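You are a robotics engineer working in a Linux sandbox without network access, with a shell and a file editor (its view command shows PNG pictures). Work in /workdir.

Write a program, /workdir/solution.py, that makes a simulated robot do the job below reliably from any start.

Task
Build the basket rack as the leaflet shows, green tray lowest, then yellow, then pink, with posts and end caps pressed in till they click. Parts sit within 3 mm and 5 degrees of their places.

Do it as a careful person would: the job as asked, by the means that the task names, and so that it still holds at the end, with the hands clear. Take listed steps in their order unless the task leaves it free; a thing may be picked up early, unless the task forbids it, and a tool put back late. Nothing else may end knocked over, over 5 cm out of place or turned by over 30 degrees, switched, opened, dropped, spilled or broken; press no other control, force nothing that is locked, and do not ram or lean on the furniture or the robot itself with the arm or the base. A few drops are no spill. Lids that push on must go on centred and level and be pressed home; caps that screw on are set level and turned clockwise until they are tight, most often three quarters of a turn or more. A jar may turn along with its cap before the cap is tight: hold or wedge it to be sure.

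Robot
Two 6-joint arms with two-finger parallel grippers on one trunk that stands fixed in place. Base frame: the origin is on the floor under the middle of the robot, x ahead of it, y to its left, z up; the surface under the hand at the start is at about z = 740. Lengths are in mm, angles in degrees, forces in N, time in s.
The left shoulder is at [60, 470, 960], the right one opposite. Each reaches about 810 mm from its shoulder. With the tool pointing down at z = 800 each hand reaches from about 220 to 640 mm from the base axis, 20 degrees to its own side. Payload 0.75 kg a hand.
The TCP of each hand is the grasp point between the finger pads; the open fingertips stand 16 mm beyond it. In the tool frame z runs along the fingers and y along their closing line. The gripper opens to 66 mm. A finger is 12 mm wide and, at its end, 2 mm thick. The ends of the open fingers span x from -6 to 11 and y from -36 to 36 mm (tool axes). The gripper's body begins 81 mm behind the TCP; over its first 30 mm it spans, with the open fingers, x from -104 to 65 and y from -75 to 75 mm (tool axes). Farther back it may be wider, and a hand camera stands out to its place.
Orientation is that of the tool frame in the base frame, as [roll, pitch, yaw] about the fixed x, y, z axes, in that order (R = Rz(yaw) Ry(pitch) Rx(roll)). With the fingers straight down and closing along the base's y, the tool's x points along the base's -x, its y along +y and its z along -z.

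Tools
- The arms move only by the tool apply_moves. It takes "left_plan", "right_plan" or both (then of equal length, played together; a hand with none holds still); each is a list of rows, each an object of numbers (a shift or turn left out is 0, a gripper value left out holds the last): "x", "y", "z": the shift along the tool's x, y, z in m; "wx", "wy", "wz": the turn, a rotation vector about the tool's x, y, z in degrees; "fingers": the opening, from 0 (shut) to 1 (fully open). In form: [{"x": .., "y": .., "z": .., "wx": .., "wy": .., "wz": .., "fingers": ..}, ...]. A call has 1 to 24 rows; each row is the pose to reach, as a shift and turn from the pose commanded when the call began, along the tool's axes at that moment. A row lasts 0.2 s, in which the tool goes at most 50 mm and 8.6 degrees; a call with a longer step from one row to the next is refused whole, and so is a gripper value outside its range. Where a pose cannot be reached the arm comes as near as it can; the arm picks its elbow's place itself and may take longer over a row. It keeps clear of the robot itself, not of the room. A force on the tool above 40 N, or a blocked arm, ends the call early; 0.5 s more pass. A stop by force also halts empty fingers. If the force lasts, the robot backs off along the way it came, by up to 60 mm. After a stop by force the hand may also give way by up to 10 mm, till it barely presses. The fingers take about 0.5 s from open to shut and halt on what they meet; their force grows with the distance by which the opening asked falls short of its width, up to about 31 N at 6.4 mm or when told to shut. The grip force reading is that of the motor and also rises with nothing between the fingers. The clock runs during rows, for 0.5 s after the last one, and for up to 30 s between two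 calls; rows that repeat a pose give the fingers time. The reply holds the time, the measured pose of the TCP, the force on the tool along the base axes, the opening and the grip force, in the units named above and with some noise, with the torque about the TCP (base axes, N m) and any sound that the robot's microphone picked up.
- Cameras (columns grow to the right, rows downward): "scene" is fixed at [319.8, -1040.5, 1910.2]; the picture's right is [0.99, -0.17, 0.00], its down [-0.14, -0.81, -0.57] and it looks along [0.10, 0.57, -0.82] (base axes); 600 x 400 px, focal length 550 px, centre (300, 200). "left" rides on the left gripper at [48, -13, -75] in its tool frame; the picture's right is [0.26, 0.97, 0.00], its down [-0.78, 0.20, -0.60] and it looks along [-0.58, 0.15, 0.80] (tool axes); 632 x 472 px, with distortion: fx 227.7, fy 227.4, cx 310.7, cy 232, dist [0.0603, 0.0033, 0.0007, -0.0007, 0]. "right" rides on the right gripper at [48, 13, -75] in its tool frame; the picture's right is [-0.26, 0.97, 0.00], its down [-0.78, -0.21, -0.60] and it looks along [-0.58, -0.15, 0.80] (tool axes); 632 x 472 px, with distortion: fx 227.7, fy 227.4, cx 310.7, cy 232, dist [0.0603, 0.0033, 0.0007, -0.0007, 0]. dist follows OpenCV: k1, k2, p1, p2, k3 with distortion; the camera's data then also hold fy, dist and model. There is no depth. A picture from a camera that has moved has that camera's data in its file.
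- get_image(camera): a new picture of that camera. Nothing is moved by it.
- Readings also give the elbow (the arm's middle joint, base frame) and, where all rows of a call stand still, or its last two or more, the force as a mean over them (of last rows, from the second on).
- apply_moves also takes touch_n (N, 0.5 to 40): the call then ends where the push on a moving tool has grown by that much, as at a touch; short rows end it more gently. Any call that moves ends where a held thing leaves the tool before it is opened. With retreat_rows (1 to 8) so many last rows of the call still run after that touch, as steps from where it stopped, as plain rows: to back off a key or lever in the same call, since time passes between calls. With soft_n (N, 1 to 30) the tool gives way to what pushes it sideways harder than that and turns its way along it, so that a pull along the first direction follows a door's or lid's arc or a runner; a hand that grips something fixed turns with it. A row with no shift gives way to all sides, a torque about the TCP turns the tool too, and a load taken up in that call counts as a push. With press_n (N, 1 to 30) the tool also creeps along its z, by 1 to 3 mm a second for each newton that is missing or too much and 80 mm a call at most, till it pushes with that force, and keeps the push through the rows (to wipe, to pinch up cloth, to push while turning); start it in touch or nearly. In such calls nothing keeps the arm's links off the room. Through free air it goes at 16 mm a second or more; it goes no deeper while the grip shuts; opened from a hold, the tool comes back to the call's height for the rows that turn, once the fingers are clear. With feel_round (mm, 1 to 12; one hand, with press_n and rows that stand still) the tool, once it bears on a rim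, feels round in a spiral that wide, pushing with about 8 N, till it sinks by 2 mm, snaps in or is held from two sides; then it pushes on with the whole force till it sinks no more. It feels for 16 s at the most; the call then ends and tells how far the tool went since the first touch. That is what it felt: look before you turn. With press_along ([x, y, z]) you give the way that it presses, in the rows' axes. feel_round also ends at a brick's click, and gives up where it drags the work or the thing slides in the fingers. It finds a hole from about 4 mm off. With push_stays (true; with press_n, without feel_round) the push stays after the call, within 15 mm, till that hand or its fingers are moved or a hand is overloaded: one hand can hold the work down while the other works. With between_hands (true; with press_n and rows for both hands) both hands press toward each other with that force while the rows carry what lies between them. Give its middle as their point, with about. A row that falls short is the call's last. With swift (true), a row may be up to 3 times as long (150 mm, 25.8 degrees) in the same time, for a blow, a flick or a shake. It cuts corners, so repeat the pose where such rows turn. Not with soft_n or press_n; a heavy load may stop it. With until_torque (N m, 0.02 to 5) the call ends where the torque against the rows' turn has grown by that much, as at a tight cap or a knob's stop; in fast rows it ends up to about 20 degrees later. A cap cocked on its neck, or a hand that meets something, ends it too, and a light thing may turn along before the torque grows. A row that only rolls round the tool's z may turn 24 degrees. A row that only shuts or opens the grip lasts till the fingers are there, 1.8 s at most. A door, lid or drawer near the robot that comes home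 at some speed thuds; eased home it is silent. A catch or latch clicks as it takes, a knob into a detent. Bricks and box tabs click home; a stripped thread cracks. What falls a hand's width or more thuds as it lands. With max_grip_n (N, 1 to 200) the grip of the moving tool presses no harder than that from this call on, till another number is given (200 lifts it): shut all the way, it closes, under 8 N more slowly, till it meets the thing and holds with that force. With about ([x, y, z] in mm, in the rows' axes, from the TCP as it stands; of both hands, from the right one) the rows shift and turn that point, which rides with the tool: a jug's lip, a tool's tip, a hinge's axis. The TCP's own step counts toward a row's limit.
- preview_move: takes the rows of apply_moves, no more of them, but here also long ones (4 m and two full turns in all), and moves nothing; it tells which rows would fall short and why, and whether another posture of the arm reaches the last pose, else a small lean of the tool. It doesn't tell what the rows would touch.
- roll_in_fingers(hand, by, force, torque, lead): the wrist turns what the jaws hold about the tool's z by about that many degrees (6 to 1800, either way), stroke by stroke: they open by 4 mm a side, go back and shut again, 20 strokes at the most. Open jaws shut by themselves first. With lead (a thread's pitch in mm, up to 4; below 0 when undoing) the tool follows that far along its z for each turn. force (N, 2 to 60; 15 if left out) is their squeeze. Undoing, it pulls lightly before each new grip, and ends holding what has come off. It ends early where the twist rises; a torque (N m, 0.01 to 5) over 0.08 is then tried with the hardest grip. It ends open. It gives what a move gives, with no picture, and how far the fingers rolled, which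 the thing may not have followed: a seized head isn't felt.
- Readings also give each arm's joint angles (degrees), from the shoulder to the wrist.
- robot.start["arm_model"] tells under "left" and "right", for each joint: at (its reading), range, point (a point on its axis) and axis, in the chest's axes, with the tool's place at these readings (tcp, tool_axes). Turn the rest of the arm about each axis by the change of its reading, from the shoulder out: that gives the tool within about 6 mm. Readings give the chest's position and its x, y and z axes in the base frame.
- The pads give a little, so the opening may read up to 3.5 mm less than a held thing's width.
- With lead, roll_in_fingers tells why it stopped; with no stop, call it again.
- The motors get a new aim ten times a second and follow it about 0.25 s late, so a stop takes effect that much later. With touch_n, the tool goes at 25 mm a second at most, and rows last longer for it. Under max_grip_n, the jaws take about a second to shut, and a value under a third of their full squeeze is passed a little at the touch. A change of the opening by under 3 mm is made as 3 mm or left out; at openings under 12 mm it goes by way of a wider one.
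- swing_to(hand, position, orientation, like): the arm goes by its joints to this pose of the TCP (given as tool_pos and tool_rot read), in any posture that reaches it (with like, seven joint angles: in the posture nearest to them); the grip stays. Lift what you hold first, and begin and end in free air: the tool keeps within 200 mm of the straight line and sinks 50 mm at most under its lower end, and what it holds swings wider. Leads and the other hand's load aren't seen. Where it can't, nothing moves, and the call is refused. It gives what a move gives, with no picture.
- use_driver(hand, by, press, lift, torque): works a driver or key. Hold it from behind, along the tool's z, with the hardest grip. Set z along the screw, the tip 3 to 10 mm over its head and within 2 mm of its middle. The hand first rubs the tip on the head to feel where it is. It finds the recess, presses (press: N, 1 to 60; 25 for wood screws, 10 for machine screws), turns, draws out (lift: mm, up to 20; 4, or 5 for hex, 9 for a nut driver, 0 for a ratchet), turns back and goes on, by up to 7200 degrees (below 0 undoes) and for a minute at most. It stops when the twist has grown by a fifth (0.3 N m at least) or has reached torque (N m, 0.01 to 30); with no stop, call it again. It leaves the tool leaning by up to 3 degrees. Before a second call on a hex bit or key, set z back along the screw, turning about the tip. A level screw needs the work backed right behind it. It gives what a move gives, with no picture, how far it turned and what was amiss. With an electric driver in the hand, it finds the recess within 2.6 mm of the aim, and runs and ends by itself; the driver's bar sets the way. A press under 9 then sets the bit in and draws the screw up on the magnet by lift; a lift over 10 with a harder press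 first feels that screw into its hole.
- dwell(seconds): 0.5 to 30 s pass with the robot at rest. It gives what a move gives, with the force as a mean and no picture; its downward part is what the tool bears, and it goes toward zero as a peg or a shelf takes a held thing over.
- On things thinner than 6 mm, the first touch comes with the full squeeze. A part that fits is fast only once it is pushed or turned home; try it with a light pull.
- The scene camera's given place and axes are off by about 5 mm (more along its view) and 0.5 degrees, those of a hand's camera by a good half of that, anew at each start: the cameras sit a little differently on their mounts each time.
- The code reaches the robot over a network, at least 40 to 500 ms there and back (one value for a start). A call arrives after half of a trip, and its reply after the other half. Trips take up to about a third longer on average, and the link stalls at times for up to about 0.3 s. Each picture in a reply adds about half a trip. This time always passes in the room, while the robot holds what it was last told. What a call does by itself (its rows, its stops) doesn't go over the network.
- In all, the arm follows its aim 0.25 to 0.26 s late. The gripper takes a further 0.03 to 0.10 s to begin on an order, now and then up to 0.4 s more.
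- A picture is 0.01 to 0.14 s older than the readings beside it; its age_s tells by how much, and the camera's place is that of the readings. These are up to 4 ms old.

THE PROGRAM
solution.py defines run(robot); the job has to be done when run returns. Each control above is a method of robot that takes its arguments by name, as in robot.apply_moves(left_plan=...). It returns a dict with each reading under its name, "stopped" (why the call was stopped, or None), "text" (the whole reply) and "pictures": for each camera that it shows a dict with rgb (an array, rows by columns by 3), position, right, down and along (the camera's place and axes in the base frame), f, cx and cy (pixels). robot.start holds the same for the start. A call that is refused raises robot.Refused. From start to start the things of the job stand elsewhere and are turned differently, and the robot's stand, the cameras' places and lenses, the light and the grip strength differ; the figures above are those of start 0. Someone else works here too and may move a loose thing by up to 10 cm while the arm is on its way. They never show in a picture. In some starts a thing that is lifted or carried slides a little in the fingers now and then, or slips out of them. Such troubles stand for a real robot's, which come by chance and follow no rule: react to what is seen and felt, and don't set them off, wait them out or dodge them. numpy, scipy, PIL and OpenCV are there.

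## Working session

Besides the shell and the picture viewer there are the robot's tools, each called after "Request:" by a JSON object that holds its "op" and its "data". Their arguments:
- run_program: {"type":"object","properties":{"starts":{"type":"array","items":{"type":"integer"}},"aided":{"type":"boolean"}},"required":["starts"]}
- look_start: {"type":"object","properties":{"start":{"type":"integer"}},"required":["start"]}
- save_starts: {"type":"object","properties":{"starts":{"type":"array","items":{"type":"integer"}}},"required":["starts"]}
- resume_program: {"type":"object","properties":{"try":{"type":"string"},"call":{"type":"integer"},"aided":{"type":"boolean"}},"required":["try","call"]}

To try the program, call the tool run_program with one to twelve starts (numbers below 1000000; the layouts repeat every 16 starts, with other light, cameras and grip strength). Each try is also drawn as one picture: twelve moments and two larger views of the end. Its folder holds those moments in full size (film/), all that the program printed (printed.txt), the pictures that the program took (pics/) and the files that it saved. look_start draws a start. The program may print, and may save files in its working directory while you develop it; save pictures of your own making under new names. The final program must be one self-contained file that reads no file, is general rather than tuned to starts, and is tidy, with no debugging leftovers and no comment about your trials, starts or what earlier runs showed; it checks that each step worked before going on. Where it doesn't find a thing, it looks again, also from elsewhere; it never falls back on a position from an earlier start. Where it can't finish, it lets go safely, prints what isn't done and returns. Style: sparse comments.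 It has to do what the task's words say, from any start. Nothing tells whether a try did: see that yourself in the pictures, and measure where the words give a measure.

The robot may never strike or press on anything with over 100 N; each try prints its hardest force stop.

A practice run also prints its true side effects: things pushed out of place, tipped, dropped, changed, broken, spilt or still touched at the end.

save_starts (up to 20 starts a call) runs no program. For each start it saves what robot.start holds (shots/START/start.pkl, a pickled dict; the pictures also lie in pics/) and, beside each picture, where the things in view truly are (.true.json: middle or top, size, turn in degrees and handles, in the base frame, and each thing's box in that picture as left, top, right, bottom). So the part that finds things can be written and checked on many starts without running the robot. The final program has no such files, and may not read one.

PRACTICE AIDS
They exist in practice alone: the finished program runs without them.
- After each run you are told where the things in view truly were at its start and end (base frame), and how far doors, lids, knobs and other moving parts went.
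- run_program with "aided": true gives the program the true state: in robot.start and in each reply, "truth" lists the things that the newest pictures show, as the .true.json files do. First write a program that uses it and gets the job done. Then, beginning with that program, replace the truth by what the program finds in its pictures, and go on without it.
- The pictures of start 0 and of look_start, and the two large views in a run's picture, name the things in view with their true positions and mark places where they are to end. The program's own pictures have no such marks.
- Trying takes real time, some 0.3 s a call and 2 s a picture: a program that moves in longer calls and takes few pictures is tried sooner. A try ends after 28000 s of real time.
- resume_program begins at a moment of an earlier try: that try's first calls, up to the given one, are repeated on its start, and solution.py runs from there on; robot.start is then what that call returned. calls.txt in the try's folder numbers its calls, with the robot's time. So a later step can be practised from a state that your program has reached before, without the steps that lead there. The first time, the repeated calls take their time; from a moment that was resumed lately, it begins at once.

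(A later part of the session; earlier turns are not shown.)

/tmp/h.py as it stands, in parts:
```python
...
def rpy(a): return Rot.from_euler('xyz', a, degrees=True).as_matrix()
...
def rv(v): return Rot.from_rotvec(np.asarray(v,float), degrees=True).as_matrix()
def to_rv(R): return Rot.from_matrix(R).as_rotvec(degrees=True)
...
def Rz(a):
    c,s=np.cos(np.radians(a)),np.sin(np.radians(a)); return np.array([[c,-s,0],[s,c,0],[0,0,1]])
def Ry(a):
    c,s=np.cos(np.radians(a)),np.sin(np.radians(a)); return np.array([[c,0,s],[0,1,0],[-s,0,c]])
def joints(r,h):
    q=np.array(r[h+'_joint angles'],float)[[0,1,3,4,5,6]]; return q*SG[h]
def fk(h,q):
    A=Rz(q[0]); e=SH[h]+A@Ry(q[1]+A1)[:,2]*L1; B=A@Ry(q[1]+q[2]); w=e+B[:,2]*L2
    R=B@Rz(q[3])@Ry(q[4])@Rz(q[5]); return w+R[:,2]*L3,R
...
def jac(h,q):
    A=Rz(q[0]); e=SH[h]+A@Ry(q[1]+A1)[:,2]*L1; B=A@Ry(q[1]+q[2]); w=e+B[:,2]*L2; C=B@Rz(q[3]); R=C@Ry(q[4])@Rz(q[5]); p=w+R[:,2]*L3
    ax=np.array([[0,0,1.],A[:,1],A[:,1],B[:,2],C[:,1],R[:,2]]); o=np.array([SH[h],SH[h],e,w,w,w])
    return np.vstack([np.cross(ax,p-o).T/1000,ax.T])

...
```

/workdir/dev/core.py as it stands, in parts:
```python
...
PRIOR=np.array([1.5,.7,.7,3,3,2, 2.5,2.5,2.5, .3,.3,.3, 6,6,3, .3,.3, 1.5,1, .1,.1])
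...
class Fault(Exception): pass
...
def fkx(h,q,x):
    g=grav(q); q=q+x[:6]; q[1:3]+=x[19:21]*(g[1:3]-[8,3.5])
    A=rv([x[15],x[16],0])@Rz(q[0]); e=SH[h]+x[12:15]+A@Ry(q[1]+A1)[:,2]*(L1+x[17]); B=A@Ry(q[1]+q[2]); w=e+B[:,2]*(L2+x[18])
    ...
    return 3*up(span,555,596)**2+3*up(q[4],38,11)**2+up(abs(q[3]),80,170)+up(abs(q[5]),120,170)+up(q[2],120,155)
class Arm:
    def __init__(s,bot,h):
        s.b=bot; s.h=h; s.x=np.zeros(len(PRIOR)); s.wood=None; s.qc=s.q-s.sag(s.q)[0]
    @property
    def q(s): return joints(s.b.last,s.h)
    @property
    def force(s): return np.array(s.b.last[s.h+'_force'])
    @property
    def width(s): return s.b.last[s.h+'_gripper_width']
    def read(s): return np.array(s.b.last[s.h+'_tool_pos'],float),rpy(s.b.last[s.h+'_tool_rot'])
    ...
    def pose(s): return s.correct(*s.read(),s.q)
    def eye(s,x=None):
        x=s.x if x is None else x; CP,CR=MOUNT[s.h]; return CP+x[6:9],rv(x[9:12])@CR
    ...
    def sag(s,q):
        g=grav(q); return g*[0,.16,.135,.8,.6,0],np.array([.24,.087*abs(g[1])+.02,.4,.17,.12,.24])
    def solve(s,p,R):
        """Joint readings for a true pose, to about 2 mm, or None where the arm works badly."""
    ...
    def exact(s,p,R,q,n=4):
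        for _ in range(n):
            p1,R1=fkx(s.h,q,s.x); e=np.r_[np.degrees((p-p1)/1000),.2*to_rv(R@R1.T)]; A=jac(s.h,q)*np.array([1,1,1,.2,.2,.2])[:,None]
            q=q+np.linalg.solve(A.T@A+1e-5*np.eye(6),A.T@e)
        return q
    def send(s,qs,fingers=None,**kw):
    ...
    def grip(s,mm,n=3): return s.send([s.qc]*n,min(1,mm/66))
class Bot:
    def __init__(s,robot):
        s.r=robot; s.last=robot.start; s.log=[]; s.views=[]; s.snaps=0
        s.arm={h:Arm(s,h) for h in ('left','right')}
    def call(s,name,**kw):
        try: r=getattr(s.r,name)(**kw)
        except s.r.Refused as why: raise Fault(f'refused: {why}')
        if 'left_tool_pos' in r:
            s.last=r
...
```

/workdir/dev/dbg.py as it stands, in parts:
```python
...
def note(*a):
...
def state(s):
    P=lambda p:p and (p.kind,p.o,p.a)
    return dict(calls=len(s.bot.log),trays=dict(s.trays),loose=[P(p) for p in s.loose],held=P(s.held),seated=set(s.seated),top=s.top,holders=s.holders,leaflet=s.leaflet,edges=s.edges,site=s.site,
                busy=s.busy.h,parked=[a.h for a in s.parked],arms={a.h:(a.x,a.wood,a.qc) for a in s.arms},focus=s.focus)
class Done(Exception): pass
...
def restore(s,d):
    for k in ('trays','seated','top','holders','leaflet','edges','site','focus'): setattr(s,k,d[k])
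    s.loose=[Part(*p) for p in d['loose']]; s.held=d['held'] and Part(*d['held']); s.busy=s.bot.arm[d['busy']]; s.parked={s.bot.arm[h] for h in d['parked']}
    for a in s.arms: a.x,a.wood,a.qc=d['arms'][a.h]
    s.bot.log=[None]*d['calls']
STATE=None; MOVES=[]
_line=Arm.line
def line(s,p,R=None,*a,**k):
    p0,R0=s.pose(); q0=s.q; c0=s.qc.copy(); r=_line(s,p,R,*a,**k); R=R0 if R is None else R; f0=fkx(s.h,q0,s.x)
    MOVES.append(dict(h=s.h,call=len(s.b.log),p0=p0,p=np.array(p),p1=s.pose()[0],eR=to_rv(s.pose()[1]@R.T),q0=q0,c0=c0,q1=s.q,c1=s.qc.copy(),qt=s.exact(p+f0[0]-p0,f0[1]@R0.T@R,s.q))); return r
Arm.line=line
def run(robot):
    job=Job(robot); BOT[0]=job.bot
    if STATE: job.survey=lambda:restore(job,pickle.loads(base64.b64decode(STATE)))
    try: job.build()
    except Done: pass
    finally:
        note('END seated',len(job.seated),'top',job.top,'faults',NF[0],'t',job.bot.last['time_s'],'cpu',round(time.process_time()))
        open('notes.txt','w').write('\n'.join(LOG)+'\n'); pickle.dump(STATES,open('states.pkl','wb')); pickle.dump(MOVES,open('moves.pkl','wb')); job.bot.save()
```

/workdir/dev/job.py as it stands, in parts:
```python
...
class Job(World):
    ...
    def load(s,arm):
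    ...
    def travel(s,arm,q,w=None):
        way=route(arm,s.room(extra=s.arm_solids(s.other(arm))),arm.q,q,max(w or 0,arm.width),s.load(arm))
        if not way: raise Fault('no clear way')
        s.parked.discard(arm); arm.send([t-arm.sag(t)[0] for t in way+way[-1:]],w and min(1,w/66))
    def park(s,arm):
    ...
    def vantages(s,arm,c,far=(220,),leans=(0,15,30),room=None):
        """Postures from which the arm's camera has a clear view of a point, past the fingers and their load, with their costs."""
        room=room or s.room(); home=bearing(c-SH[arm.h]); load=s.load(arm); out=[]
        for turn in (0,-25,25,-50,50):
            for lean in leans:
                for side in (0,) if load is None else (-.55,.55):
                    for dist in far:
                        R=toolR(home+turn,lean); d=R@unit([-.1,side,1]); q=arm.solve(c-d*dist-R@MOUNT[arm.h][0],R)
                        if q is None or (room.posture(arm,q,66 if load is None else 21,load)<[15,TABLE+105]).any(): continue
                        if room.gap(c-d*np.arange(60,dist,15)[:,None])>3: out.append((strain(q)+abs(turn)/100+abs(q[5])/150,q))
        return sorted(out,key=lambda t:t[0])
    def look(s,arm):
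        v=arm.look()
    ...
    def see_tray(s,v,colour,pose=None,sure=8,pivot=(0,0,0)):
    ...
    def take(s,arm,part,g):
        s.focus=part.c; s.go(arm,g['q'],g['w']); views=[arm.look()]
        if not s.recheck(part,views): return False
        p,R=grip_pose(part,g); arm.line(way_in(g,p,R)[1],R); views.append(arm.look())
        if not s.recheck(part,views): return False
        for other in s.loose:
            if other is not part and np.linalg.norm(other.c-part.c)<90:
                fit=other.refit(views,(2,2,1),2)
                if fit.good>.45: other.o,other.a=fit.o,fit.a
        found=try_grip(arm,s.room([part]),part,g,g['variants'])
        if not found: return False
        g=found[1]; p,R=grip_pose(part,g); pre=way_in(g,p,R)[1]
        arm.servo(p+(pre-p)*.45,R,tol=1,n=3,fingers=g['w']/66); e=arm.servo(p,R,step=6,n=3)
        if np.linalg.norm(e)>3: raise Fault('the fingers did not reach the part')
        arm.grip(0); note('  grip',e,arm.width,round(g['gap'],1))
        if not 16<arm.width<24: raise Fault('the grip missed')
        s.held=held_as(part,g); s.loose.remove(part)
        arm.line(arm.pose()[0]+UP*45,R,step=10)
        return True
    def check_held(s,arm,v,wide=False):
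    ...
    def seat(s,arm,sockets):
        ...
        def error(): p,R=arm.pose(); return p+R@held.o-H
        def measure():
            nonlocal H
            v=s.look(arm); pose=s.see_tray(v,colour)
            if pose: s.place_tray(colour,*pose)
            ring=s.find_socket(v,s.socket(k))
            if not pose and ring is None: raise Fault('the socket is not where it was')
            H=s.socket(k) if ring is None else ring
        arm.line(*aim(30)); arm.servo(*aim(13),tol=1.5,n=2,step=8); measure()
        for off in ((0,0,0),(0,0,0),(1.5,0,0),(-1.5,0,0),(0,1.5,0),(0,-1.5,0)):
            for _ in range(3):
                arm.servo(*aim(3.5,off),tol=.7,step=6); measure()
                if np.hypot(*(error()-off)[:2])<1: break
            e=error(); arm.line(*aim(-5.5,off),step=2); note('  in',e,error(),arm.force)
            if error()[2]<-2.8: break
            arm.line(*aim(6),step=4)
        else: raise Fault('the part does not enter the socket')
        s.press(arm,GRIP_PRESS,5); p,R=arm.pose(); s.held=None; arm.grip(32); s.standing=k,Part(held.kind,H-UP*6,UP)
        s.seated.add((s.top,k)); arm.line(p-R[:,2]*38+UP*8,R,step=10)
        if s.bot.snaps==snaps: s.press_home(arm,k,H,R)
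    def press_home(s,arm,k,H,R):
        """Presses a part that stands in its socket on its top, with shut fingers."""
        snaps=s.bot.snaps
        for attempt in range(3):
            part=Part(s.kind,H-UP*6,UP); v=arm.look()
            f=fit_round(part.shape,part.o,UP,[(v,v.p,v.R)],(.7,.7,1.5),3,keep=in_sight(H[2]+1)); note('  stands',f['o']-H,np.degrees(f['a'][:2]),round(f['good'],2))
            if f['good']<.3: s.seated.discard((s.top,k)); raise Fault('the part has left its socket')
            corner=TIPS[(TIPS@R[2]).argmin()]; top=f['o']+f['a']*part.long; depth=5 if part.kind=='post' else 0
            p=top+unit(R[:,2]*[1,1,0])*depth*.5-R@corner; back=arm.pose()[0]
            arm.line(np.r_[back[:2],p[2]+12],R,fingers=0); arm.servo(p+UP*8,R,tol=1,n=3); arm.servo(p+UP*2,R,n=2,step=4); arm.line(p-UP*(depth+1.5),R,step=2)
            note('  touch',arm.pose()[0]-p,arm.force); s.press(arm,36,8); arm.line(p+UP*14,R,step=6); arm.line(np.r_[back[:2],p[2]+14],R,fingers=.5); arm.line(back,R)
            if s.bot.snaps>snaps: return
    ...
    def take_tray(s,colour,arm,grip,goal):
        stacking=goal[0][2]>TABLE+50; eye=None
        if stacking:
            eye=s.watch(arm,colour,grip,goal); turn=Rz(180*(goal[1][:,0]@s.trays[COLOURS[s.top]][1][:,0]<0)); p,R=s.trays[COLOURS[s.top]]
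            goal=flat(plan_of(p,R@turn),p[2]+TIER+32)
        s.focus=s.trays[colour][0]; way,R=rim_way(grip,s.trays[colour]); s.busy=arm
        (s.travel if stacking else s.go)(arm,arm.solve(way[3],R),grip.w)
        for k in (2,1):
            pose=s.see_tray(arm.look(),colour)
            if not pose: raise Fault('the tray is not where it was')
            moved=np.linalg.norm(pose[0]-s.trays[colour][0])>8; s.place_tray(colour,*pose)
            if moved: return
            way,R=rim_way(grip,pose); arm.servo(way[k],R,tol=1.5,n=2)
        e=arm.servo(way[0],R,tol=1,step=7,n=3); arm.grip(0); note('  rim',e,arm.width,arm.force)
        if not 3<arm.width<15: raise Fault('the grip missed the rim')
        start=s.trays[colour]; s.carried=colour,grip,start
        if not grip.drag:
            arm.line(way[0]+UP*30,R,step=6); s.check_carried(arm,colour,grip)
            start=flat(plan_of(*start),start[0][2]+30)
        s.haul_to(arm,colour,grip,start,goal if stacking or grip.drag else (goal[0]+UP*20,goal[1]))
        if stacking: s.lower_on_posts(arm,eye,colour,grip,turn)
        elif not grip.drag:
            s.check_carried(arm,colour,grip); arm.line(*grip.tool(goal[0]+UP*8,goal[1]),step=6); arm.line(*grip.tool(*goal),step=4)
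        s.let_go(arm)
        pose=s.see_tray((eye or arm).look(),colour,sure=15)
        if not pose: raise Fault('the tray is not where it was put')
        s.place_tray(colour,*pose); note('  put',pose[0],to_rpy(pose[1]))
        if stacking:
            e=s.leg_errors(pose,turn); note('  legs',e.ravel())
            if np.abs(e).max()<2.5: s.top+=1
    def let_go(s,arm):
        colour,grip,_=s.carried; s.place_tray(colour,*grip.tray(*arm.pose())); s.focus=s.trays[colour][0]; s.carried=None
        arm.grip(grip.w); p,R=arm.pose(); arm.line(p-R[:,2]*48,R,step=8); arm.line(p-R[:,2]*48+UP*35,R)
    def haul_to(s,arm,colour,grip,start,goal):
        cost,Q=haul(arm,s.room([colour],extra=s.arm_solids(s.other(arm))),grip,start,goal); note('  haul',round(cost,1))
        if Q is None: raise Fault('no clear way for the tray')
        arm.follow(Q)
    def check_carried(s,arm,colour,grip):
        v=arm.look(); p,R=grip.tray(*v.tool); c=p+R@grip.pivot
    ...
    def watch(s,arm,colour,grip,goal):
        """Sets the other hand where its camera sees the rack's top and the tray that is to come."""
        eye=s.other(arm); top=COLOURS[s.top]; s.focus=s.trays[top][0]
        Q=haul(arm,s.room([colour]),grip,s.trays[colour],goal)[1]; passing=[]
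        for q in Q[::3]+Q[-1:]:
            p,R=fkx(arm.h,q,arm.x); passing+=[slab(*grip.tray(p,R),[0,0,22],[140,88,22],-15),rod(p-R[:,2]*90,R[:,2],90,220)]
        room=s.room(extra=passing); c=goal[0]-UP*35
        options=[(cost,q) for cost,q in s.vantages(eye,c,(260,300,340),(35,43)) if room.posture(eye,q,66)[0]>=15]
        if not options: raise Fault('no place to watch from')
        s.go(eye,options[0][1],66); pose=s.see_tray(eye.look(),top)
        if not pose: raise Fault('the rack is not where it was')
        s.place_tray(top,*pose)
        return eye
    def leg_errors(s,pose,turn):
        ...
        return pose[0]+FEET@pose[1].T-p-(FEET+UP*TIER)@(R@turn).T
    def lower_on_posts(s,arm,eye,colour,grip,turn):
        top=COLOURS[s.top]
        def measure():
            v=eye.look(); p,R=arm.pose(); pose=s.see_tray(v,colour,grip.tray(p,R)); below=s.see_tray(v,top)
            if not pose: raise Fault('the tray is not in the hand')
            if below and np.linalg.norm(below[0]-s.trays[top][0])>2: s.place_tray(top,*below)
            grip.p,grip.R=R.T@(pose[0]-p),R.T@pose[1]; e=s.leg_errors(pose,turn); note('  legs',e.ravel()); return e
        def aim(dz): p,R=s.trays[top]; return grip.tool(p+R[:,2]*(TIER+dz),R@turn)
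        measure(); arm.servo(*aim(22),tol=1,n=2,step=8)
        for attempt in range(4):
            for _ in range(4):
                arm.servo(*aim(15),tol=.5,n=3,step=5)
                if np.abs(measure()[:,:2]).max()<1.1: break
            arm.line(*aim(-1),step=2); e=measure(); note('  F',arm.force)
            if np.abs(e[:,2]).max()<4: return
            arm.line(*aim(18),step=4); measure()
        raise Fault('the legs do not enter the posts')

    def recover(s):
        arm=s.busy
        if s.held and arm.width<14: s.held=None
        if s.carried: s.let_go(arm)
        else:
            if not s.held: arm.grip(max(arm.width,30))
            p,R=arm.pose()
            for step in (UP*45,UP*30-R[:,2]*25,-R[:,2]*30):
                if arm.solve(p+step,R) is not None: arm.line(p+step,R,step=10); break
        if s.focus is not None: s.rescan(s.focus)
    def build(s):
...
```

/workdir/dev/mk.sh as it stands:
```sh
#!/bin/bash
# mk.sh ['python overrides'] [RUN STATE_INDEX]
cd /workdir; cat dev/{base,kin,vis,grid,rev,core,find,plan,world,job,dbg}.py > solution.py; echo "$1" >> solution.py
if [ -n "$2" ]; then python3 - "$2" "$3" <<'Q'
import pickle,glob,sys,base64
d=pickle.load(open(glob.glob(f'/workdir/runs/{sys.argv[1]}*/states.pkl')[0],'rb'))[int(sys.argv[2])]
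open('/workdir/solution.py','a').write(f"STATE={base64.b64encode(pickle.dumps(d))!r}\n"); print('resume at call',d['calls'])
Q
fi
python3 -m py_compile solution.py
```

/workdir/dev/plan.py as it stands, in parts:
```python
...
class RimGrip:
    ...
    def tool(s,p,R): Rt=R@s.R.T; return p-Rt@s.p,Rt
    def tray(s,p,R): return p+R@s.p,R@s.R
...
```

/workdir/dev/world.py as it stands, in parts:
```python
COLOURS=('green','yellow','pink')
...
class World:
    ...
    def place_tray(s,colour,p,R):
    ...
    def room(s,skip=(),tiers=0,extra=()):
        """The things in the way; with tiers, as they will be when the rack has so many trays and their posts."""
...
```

```bash
cd /workdir; python3 - <<'P'
s=open('dev/core.py').read()
i=s.index("class Arm:"); j=s.index("    def eye(s")
s=s[:i]+'''PLAY=np.array([.07,.07,.15,.2,.2,.25])
def joint_step(h,q,dp,dR,damping=1e-5):
    A=jac(h,q)*np.array([1,1,1,.2,.2,.2])[:,None]
    return np.linalg.solve(A.T@A+damping*np.eye(6),A.T@np.r_[np.degrees(dp/1000),.2*to_rv(dR)])
class Arm:
    def __init__(s,bot,h):
        s.b=bot; s.h=h; s.x=np.zeros(len(PRIOR)); s.wood=None; s.bias=np.zeros(6); s.gain=.3; s.qc=s.q-s.sag(s.q)[0]
    @property
    def q(s):
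        """The joints' readings, refined by the finer reading of the tool's pose."""
        r=s.b.last; q=joints(r,s.h); p,R=fk(s.h,q)
        return q+joint_step(s.h,q,r[s.h+'_tool_pos']-p,rpy(r[s.h+'_tool_rot'])@R.T,1e-3)
    @property
    def force(s): return np.array(s.b.last[s.h+'_force'])
    @property
    def width(s): return s.b.last[s.h+'_gripper_width']
    def correct(s,p,R,q,x=None):
        p0,R0=fk(s.h,q); p1,R1=fkx(s.h,q,s.x if x is None else x); return p+p1-p0,R1@R0.T@R
    def pose(s): return fkx(s.h,s.q,s.x)
'''+s[j:]
s=s.replace("np.array([.24,.087*abs(g[1])+.02,.4,.17,.12,.24])","np.array([.2,.098*abs(g[1])+.02,.42,.22,.04,.33])")
s=s.replace("""            p1,R1=fkx(s.h,q,s.x); e=np.r_[np.degrees((p-p1)/1000),.2*to_rv(R@R1.T)]; A=jac(s.h,q)*np.array([1,1,1,.2,.2,.2])[:,None]
            q=q+np.linalg.solve(A.T@A+1e-5*np.eye(6),A.T@e)
""","""            p1,R1=fkx(s.h,q,s.x); q=q+joint_step(s.h,q,p-p1,R@R1.T)
""")
i=s.index("    def line(s"); j=s.index("class Bot:")
s=s[:i]+'''    def follow(s,Q,fingers=None,free=True):
        """Takes the joints along Q, making up for their sag and friction; in free air it learns from what is left."""
        anchor=s.q; aims=[]
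        for q in Q:
            anchor=np.clip(anchor,q-PLAY,q+PLAY); sag,friction=s.sag(q); aims.append(q-sag-s.bias+friction*(q-anchor)/PLAY)
        s.send(aims+aims[-1:],fingers)
        if free: s.bias=np.clip(s.bias+s.gain*np.clip(s.q-Q[-1],-.7,.7),-1,1); s.gain=max(.2,s.gain/(1+s.gain))
    def path(s,poses,step=15,fingers=None,free=True):
        q=s.q; Q=[]
        for (p0,R0),(p1,R1) in zip([s.pose()]+poses,poses):
            w=to_rv(R0.T@R1); n=int(max(np.linalg.norm(p1-p0)/step,np.linalg.norm(w)/min(5,step/4)))+1
            for i in range(1,n+1):
                goal=p0+(p1-p0)*i/n; before,q=q,s.exact(goal,R0@rv(w*i/n),q); Q.append(q)
                if np.linalg.norm(fkx(s.h,q,s.x)[0]-goal)>1 or np.abs(q-before).max()>40: raise Fault('the way is out of reach')
        s.follow(Q,fingers,free)
    def line(s,p,R=None,step=15,fingers=None,free=True): s.path([(p,s.pose()[1] if R is None else R)],step,fingers,free)
    def nominal(s,q): p,R=fk(s.h,q+s.x[:6]); return p+s.x[12:15],R
    def servo(s,p,R,tol=1.2,n=4,step=15,fingers=None):
        for i in range(n):
            s.line(p,R,step,fingers); e=s.pose()[0]-p
            if (np.abs(e)<tol).all(): break
        return e
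    def grip(s,mm): s.follow([s.q]*2,min(1,mm/66),False)
'''+s[j:]
open('dev/core.py','w').write(s)

s=open('dev/dbg.py').read()
i=s.index("_line=Arm.line"); j=s.index("def run(robot)")
s=s[:i]+'''_follow=Arm.follow
def follow(s,Q,fingers=None,free=True):
    p0=s.pose()[0]; q0=s.q; c0=s.qc.copy(); b=s.bias.copy(); _follow(s,Q,fingers,free)
    MOVES.append(dict(h=s.h,call=len(s.b.log),free=free,bias=b,p0=p0,p=fkx(s.h,Q[-1],s.x)[0],p1=s.pose()[0],q0=q0,c0=c0,q1=s.q,c1=s.qc.copy(),qt=Q[-1]))
Arm.follow=follow
'''+s[j:]
s=s.replace("arms={a.h:(a.x,a.wood,a.qc) for a in s.arms}","arms={a.h:(a.x,a.wood,a.qc) for a in s.arms},bias={a.h:a.bias for a in s.arms}").replace("a.x,a.wood,a.qc=d['arms'][a.h]","a.x,a.wood,a.qc=d['arms'][a.h]; a.bias=d.get('bias',{}).get(a.h,a.bias)")
open('dev/dbg.py','w').write(s)

s=open('dev/job.py').read()
s=s.replace("arm.send([t-arm.sag(t)[0] for t in way+way[-1:]],w and min(1,w/66))","arm.follow(way,w and min(1,w/66),False)")
s=s.replace("""arm.servo(p+(pre-p)*.45,R,tol=1,n=3,fingers=g['w']/66); e=arm.servo(p,R,step=6,n=3)
        if np.linalg.norm(e)>3:""","""arm.servo(p+(pre-p)*.45,R,n=2,fingers=g['w']/66); e=arm.servo(p,R,step=6)
        if np.linalg.norm(e)>4.5:""")
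s=s.replace("arm.line(arm.pose()[0]+UP*45,R,step=10)\n","arm.line(arm.pose()[0]+UP*45,R,step=10,free=False)\n")
i=s.index("        arm.line(*aim(30))"); j=s.index("        else: raise Fault('the part does not enter")
s=s[:i]+'''        arm.line(*aim(30)); arm.line(*aim(13),step=8); measure()
        for off in ((0,0,0),(0,0,0),(1.2,0,0),(-1.2,0,0),(0,1.2,0),(0,-1.2,0)):
            arm.line(*aim(5,off),step=6); measure(); arm.servo(*aim(4,off),tol=np.array([.9,.9,2]),n=3)
            e=error(); arm.path([aim(dz,off) for dz in (1,-.5,-1.5,-2.5,-5.5)],step=1.5,free=False); note('  in',e,error(),arm.force)
            if error()[2]<-2.8: break
            arm.line(*aim(6),step=4,free=False)
'''+s[j:]
s=s.replace("arm.line(p-R[:,2]*38+UP*8,R,step=10)","arm.line(p-R[:,2]*38+UP*8,R,step=10,free=False)")
s=s.replace("arm.line(p-UP*(depth+1.5),R,step=2)","arm.line(p-UP*(depth+1.5),R,step=2,free=False)").replace("arm.line(p+UP*14,R,step=6)","arm.line(p+UP*14,R,step=6,free=False)")
s=s.replace("arm.follow(Q)\n","arm.follow([arm.exact(*arm.nominal(q),q,2) for q in Q[1:]],free=not grip.drag)\n")
s=s.replace("arm.line(way[0]+UP*30,R,step=6); s.check_carried","arm.gain=.6; arm.line(way[0]+UP*30,R,step=6); s.check_carried")
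s=s.replace("arm.line(*grip.tool(*goal),step=4)","arm.line(*grip.tool(*goal),step=4,free=False)")
s=s.replace("s.carried=colour,grip,start","s.carried=colour,grip,arm.bias").replace("colour,grip,_=s.carried;","colour,grip,arm.bias=s.carried;")
i=s.index("    def lower_on_posts"); j=s.index("    def recover")
s=s[:i]+'''    def lower_on_posts(s,arm,eye,colour,grip,turn):
        """The far legs go in first: the grip lets that end ride on the posts under the tray's own weight till it drops in."""
        top=COLOURS[s.top]; end=-np.sign(grip.pivot[0]); far=FEET[:,0]*end>0
        def measure(hanging):
            v=eye.look(); p,R=arm.pose(); pose=s.see_tray(v,colour,grip.tray(p,R)); below=s.see_tray(v,top)
            if not pose: raise Fault('the tray is not in the hand')
            if below: s.place_tray(top,*below)
            if hanging: grip.p,grip.R=R.T@(pose[0]-p),R.T@pose[1]
            e=s.leg_errors(pose,turn); note('  legs',e[~far].mean(0),e[far].mean(0),'roll',round(e[0,2]-e[1,2],1),arm.force); return e
        def aim(near,away,off=(0,0,0)):
            p,R=s.trays[top]
            return grip.tool(p+R[:,2]*(TIER+(near+away)/2)+off,R@turn@Ry(end*np.degrees((near-away)/252)))
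        def stir(near,away,r): return [aim(near,away,Rz(t)[:,0]*r) for t in range(0,720,60)]+[aim(near,away)]
        measure(True)
        for attempt in range(5):
            arm.line(*aim(24,20),step=6); measure(True); arm.servo(*aim(20,15),n=3,step=6); measure(True)
            arm.line(*aim(16,1),step=2,free=False)
            for r in (0,1.5,2.5):
                if r: arm.path(stir(16,1,r),step=3,free=False)
                if measure(False)[far,2].max()<7: break
            else: continue
            arm.path([aim(z,0) for z in (12,10,9,8,0)],step=2,free=False)
            for r in (0,1.2,2):
                if r: arm.path([aim(10,0)]+stir(9,0,r)+[aim(0,0)],step=3,free=False)
                if measure(False)[:,2].max()<5: return
        raise Fault('the legs do not enter the posts')

'''+s[j:]
s=s.replace("room=s.room(extra=passing); c=goal[0]-UP*35","room=s.room(extra=passing); c=goal[0]-UP*75")
s=s.replace("(260,300,340),(35,43))","(300,340,380),(42,50))")
s=s.replace("for lean in leans:\n                for side","for lean in leans:\n                for side")
open('dev/job.py','w').write(s)
P
python3 - <<'P'
import pickle
for i,d in enumerate(pickle.load(open('/workdir/runs/017_start0/states.pkl','rb'))): print(i,d['calls'],len(d['seated']),end=' | ')
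P
dev/mk.sh 'MAXF=1' 017_start0 -1
```

```text
0 136 1 | 1 173 2 | 2 184 2 | 3 203 2 | 4 250 3 | 5 276 4 | resume at call 276
```

Request:
{"op": "resume_program", "data": {"try": "017_start0", "call": 276, "aided": true}}

```text
start 0: the program ran to its end; ended at 534 s after 37 calls; force stops 0; side effects: none; picture: runs/021_start0/film.png
truly, at the start (base frame, mm): basket tray middle [572.0, -160.0, 762.0], turned -90.0 degrees; basket tray middle [585.0, 183.0, 762.0], turned -81.0 degrees; basket tray middle [572.0, -475.0, 762.0], turned -90.0 degrees; rack post middle [361.0, 139.0, 751.0], turned -162.0 degrees; rack post middle [412.0, 17.0, 786.0], turned -90.0 degrees; rack post middle [412.0, -38.0, 786.0], turned -90.0 degrees; rack post middle [457.0, -97.0, 751.0], turned 66.0 degrees; rack post middle [433.0, -171.0, 751.0], turned -63.0 degrees; rack post middle [412.0, -283.0, 786.0], turned -90.0 degrees; rack post middle [412.0, -338.0, 786.0], turned -90.0 degrees; rack post middle [406.0, -545.0, 751.0], turned -138.0 degrees; end cap middle [406.0, 231.0, 750.0], turned -120.0 degrees; end cap middle [446.0, 160.0, 750.0], turned 107.0 degrees; end cap middle [393.0, -447.0, 750.0], turned -100.0 degrees; end cap middle [342.0, -630.0, 750.0], turned 91.0 degrees
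truly, at the end (base frame, mm): basket tray middle [575.0, -35.0, 762.0], turned -89.0 degrees; basket tray middle [575.0, -35.0, 841.0], turned -89.0 degrees; basket tray middle [572.0, -475.0, 762.0], turned -90.0 degrees; rack post middle [361.0, 139.0, 751.0], turned -162.0 degrees; rack post middle [646.0, 93.0, 820.0], turned -133.0 degrees; rack post middle [499.0, 90.0, 820.0], turned -90.0 degrees; rack post middle [606.0, -83.0, 760.0], turned -125.0 degrees; rack post middle [426.0, -174.0, 751.0], turned -152.0 degrees; rack post middle [412.0, -283.0, 786.0], turned -90.0 degrees; rack post middle [412.0, -338.0, 786.0], turned -90.0 degrees; rack post middle [497.0, -330.0, 751.0], turned -88.0 degrees; end cap middle [406.0, 231.0, 750.0], turned -120.0 degrees; end cap middle [446.0, 160.0, 750.0], turned 107.0 degrees; end cap middle [393.0, -447.0, 750.0], turned -100.0 degrees; end cap middle [342.0, -630.0, 750.0], turned 91.0 degrees
313/13 FAULT the rack is not where it was
313/13 END seated 4 top 0 faults 1 t 533.2 cpu 3
```

```bash
cd /workdir; cat runs/021_start0/notes.txt | grep -v 'held \[' | cut -c1-130 | head -70
```

```text
276/0 == tray yellow left [134.7 -0. 44.2] [572.7 -32. 884.]
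278/1 grid g 122 39 0 1.8
280/2 grid y 84 18 11 0.5
283/3 grid y 78 8 11 0.6
288/3 rim [-0.1 -0.2 0.5] 8.8 [-2.1 -0.1 -0.2]
290/4 grid y 68 18 7 1.1
290/4 carried [-0.7 -1.2 0.3]
290/4 haul 0.0
292/5 grid y 143 26 24 0.7
292/5 grid g 92 18 3 0.2
292/5 legs [-3. -1.3 27.4] [-4.6 -1.3 26.7] roll -1.6 [-1.7 0.7 -0.4]
294/6 grid y 143 27 32 0.8
294/6 grid g 88 15 0 0.1
294/6 legs [0.6 1.1 23.3] [-0.1 1.1 17.9] roll -0.6 [-6.3 3.8 -0.1]
298/7 grid y 146 31 25 0.5
298/7 grid g 77 15 6 0.1
298/7 legs [0.3 0.9 18.2] [-0.2 0.9 13.1] roll -0.2 [-5.2 2.9 -2.2]
300/8 grid y 150 35 27 0.4
300/8 grid g 66 14 3 0.2
300/8 legs [-0.3 -0.2 15.1] [0.2 0.2 0.7] roll 0.1 [-4.7 3.3 -1.]
302/9 grid y 144 28 27 0.8
302/9 grid g 78 14 3 1.0
302/9 legs [1.1 -3.5 10.4] [1.4 -3.5 13.1] roll 0.1 [1.7 -0.5 9.7]
304/10 grid y 146 29 28 3.4
304/10 grid g 68 12 0 4.0
304/10 legs [0.8 -0.9 4.7] [-0.8 -0.9 7.1] roll 7.9 [1.9 -1.3 1.9]
306/11 grid y 148 33 22 3.7
306/11 grid g 68 12 3 2.2
306/11 legs [-0.1 0.1 1.7] [3.1 0.1 1.2] roll 5.9 [3.6 -3.5 1.2]
310/12 grid y 155 48 20 34.8
310/12 put [579.1 -29.7 819.1] [-0.9 -15.6 90.9]
310/12 legs [-0.3 10.9 -65.2 -0.3 11.1 -67.2 -0.9 1.7 2.5 -0.8 1.9 0.6]
310/12 == tray yellow left [134.7 -0. 44.2] [579.8 -36.1 884.]
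313/13 grid g 24 9 3 4.6
313/13 FAULT the rack is not where it was
313/13 END seated 4 top 0 faults 1 t 533.2 cpu 3
```

```bash
cd /workdir && ls dev runs && wc -l dev/*.py && cat dev/mk.sh
```

```text
dev:
all.py
base.py
cal0.py
caldata.py
core.py
core_old.py
core_old2.py
dbg.py
e1.py
e10.py
e11.py
e12.py
e2.py
e3.py
e4.py
e5.py
e6.py
e7.py
e8.py
e9.py
find.py
fitlag.py
grid.py
job.py
kin.py
lib0.py
mk.sh
mkworld.py
mont.py
mv.py
plan.py
pv.py
rev.py
t1.py
t2.py
t3.py
t4.py
t5.py
t5.sh
vis.py
world.py
worlds.pkl
x1.py
x2.py

runs:
002_start0
003_start0
004_start0
005_start0
005_start12
005_start4
006_start0
007_start0
008_start0
009_start0
010_start0
011_start0
012_start0
012_start1
012_start2
012_start3
012_start4
012_start5
012_start6
012_start7
013_start10
013_start11
013_start12
013_start13
013_start14
013_start15
013_start8
013_start9
014_start0
015_start0
016_start0
017_start0
018_start0
019_start0
020_start0
021_start0
    34 dev/all.py
    12 dev/base.py
    27 dev/cal0.py
    20 dev/caldata.py
   155 dev/core.py
   107 dev/core_old.py
   127 dev/core_old2.py
    41 dev/dbg.py
    11 dev/e1.py
    12 dev/e10.py
     7 dev/e11.py
    20 dev/e12.py
    15 dev/e2.py
    12 dev/e3.py
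    18 dev/e4.py
    38 dev/e5.py
    22 dev/e6.py
    54 dev/e7.py
    29 dev/e8.py
    43 dev/e9.py
   112 dev/find.py
    13 dev/fitlag.py
   102 dev/grid.py
   325 dev/job.py
    34 dev/kin.py
    52 dev/lib0.py
    22 dev/mkworld.py
    17 dev/mont.py
     8 dev/mv.py
   184 dev/plan.py
    11 dev/pv.py
    61 dev/rev.py
     6 dev/t1.py
    27 dev/t2.py
    20 dev/t3.py
    14 dev/t4.py
    37 dev/t5.py
    22 dev/vis.py
   184 dev/world.py
    68 dev/x1.py
    32 dev/x2.py
  2155 total
#!/bin/bash
# mk.sh ['python overrides'] [RUN STATE_INDEX]
cd /workdir; cat dev/{base,kin,vis,grid,rev,core,find,plan,world,job,dbg}.py > solution.py; echo "$1" >> solution.py
if [ -n "$2" ]; then python3 - "$2" "$3" <<'Q'
import pickle,glob,sys,base64
d=pickle.load(open(glob.glob(f'/workdir/runs/{sys.argv[1]}*/states.pkl')[0],'rb'))[int(sys.argv[2])]
open('/workdir/solution.py','a').write(f"STATE={base64.b64encode(pickle.dumps(d))!r}\n"); print('resume at call',d['calls'])
Q
fi
python3 -m py_compile solution.py
```

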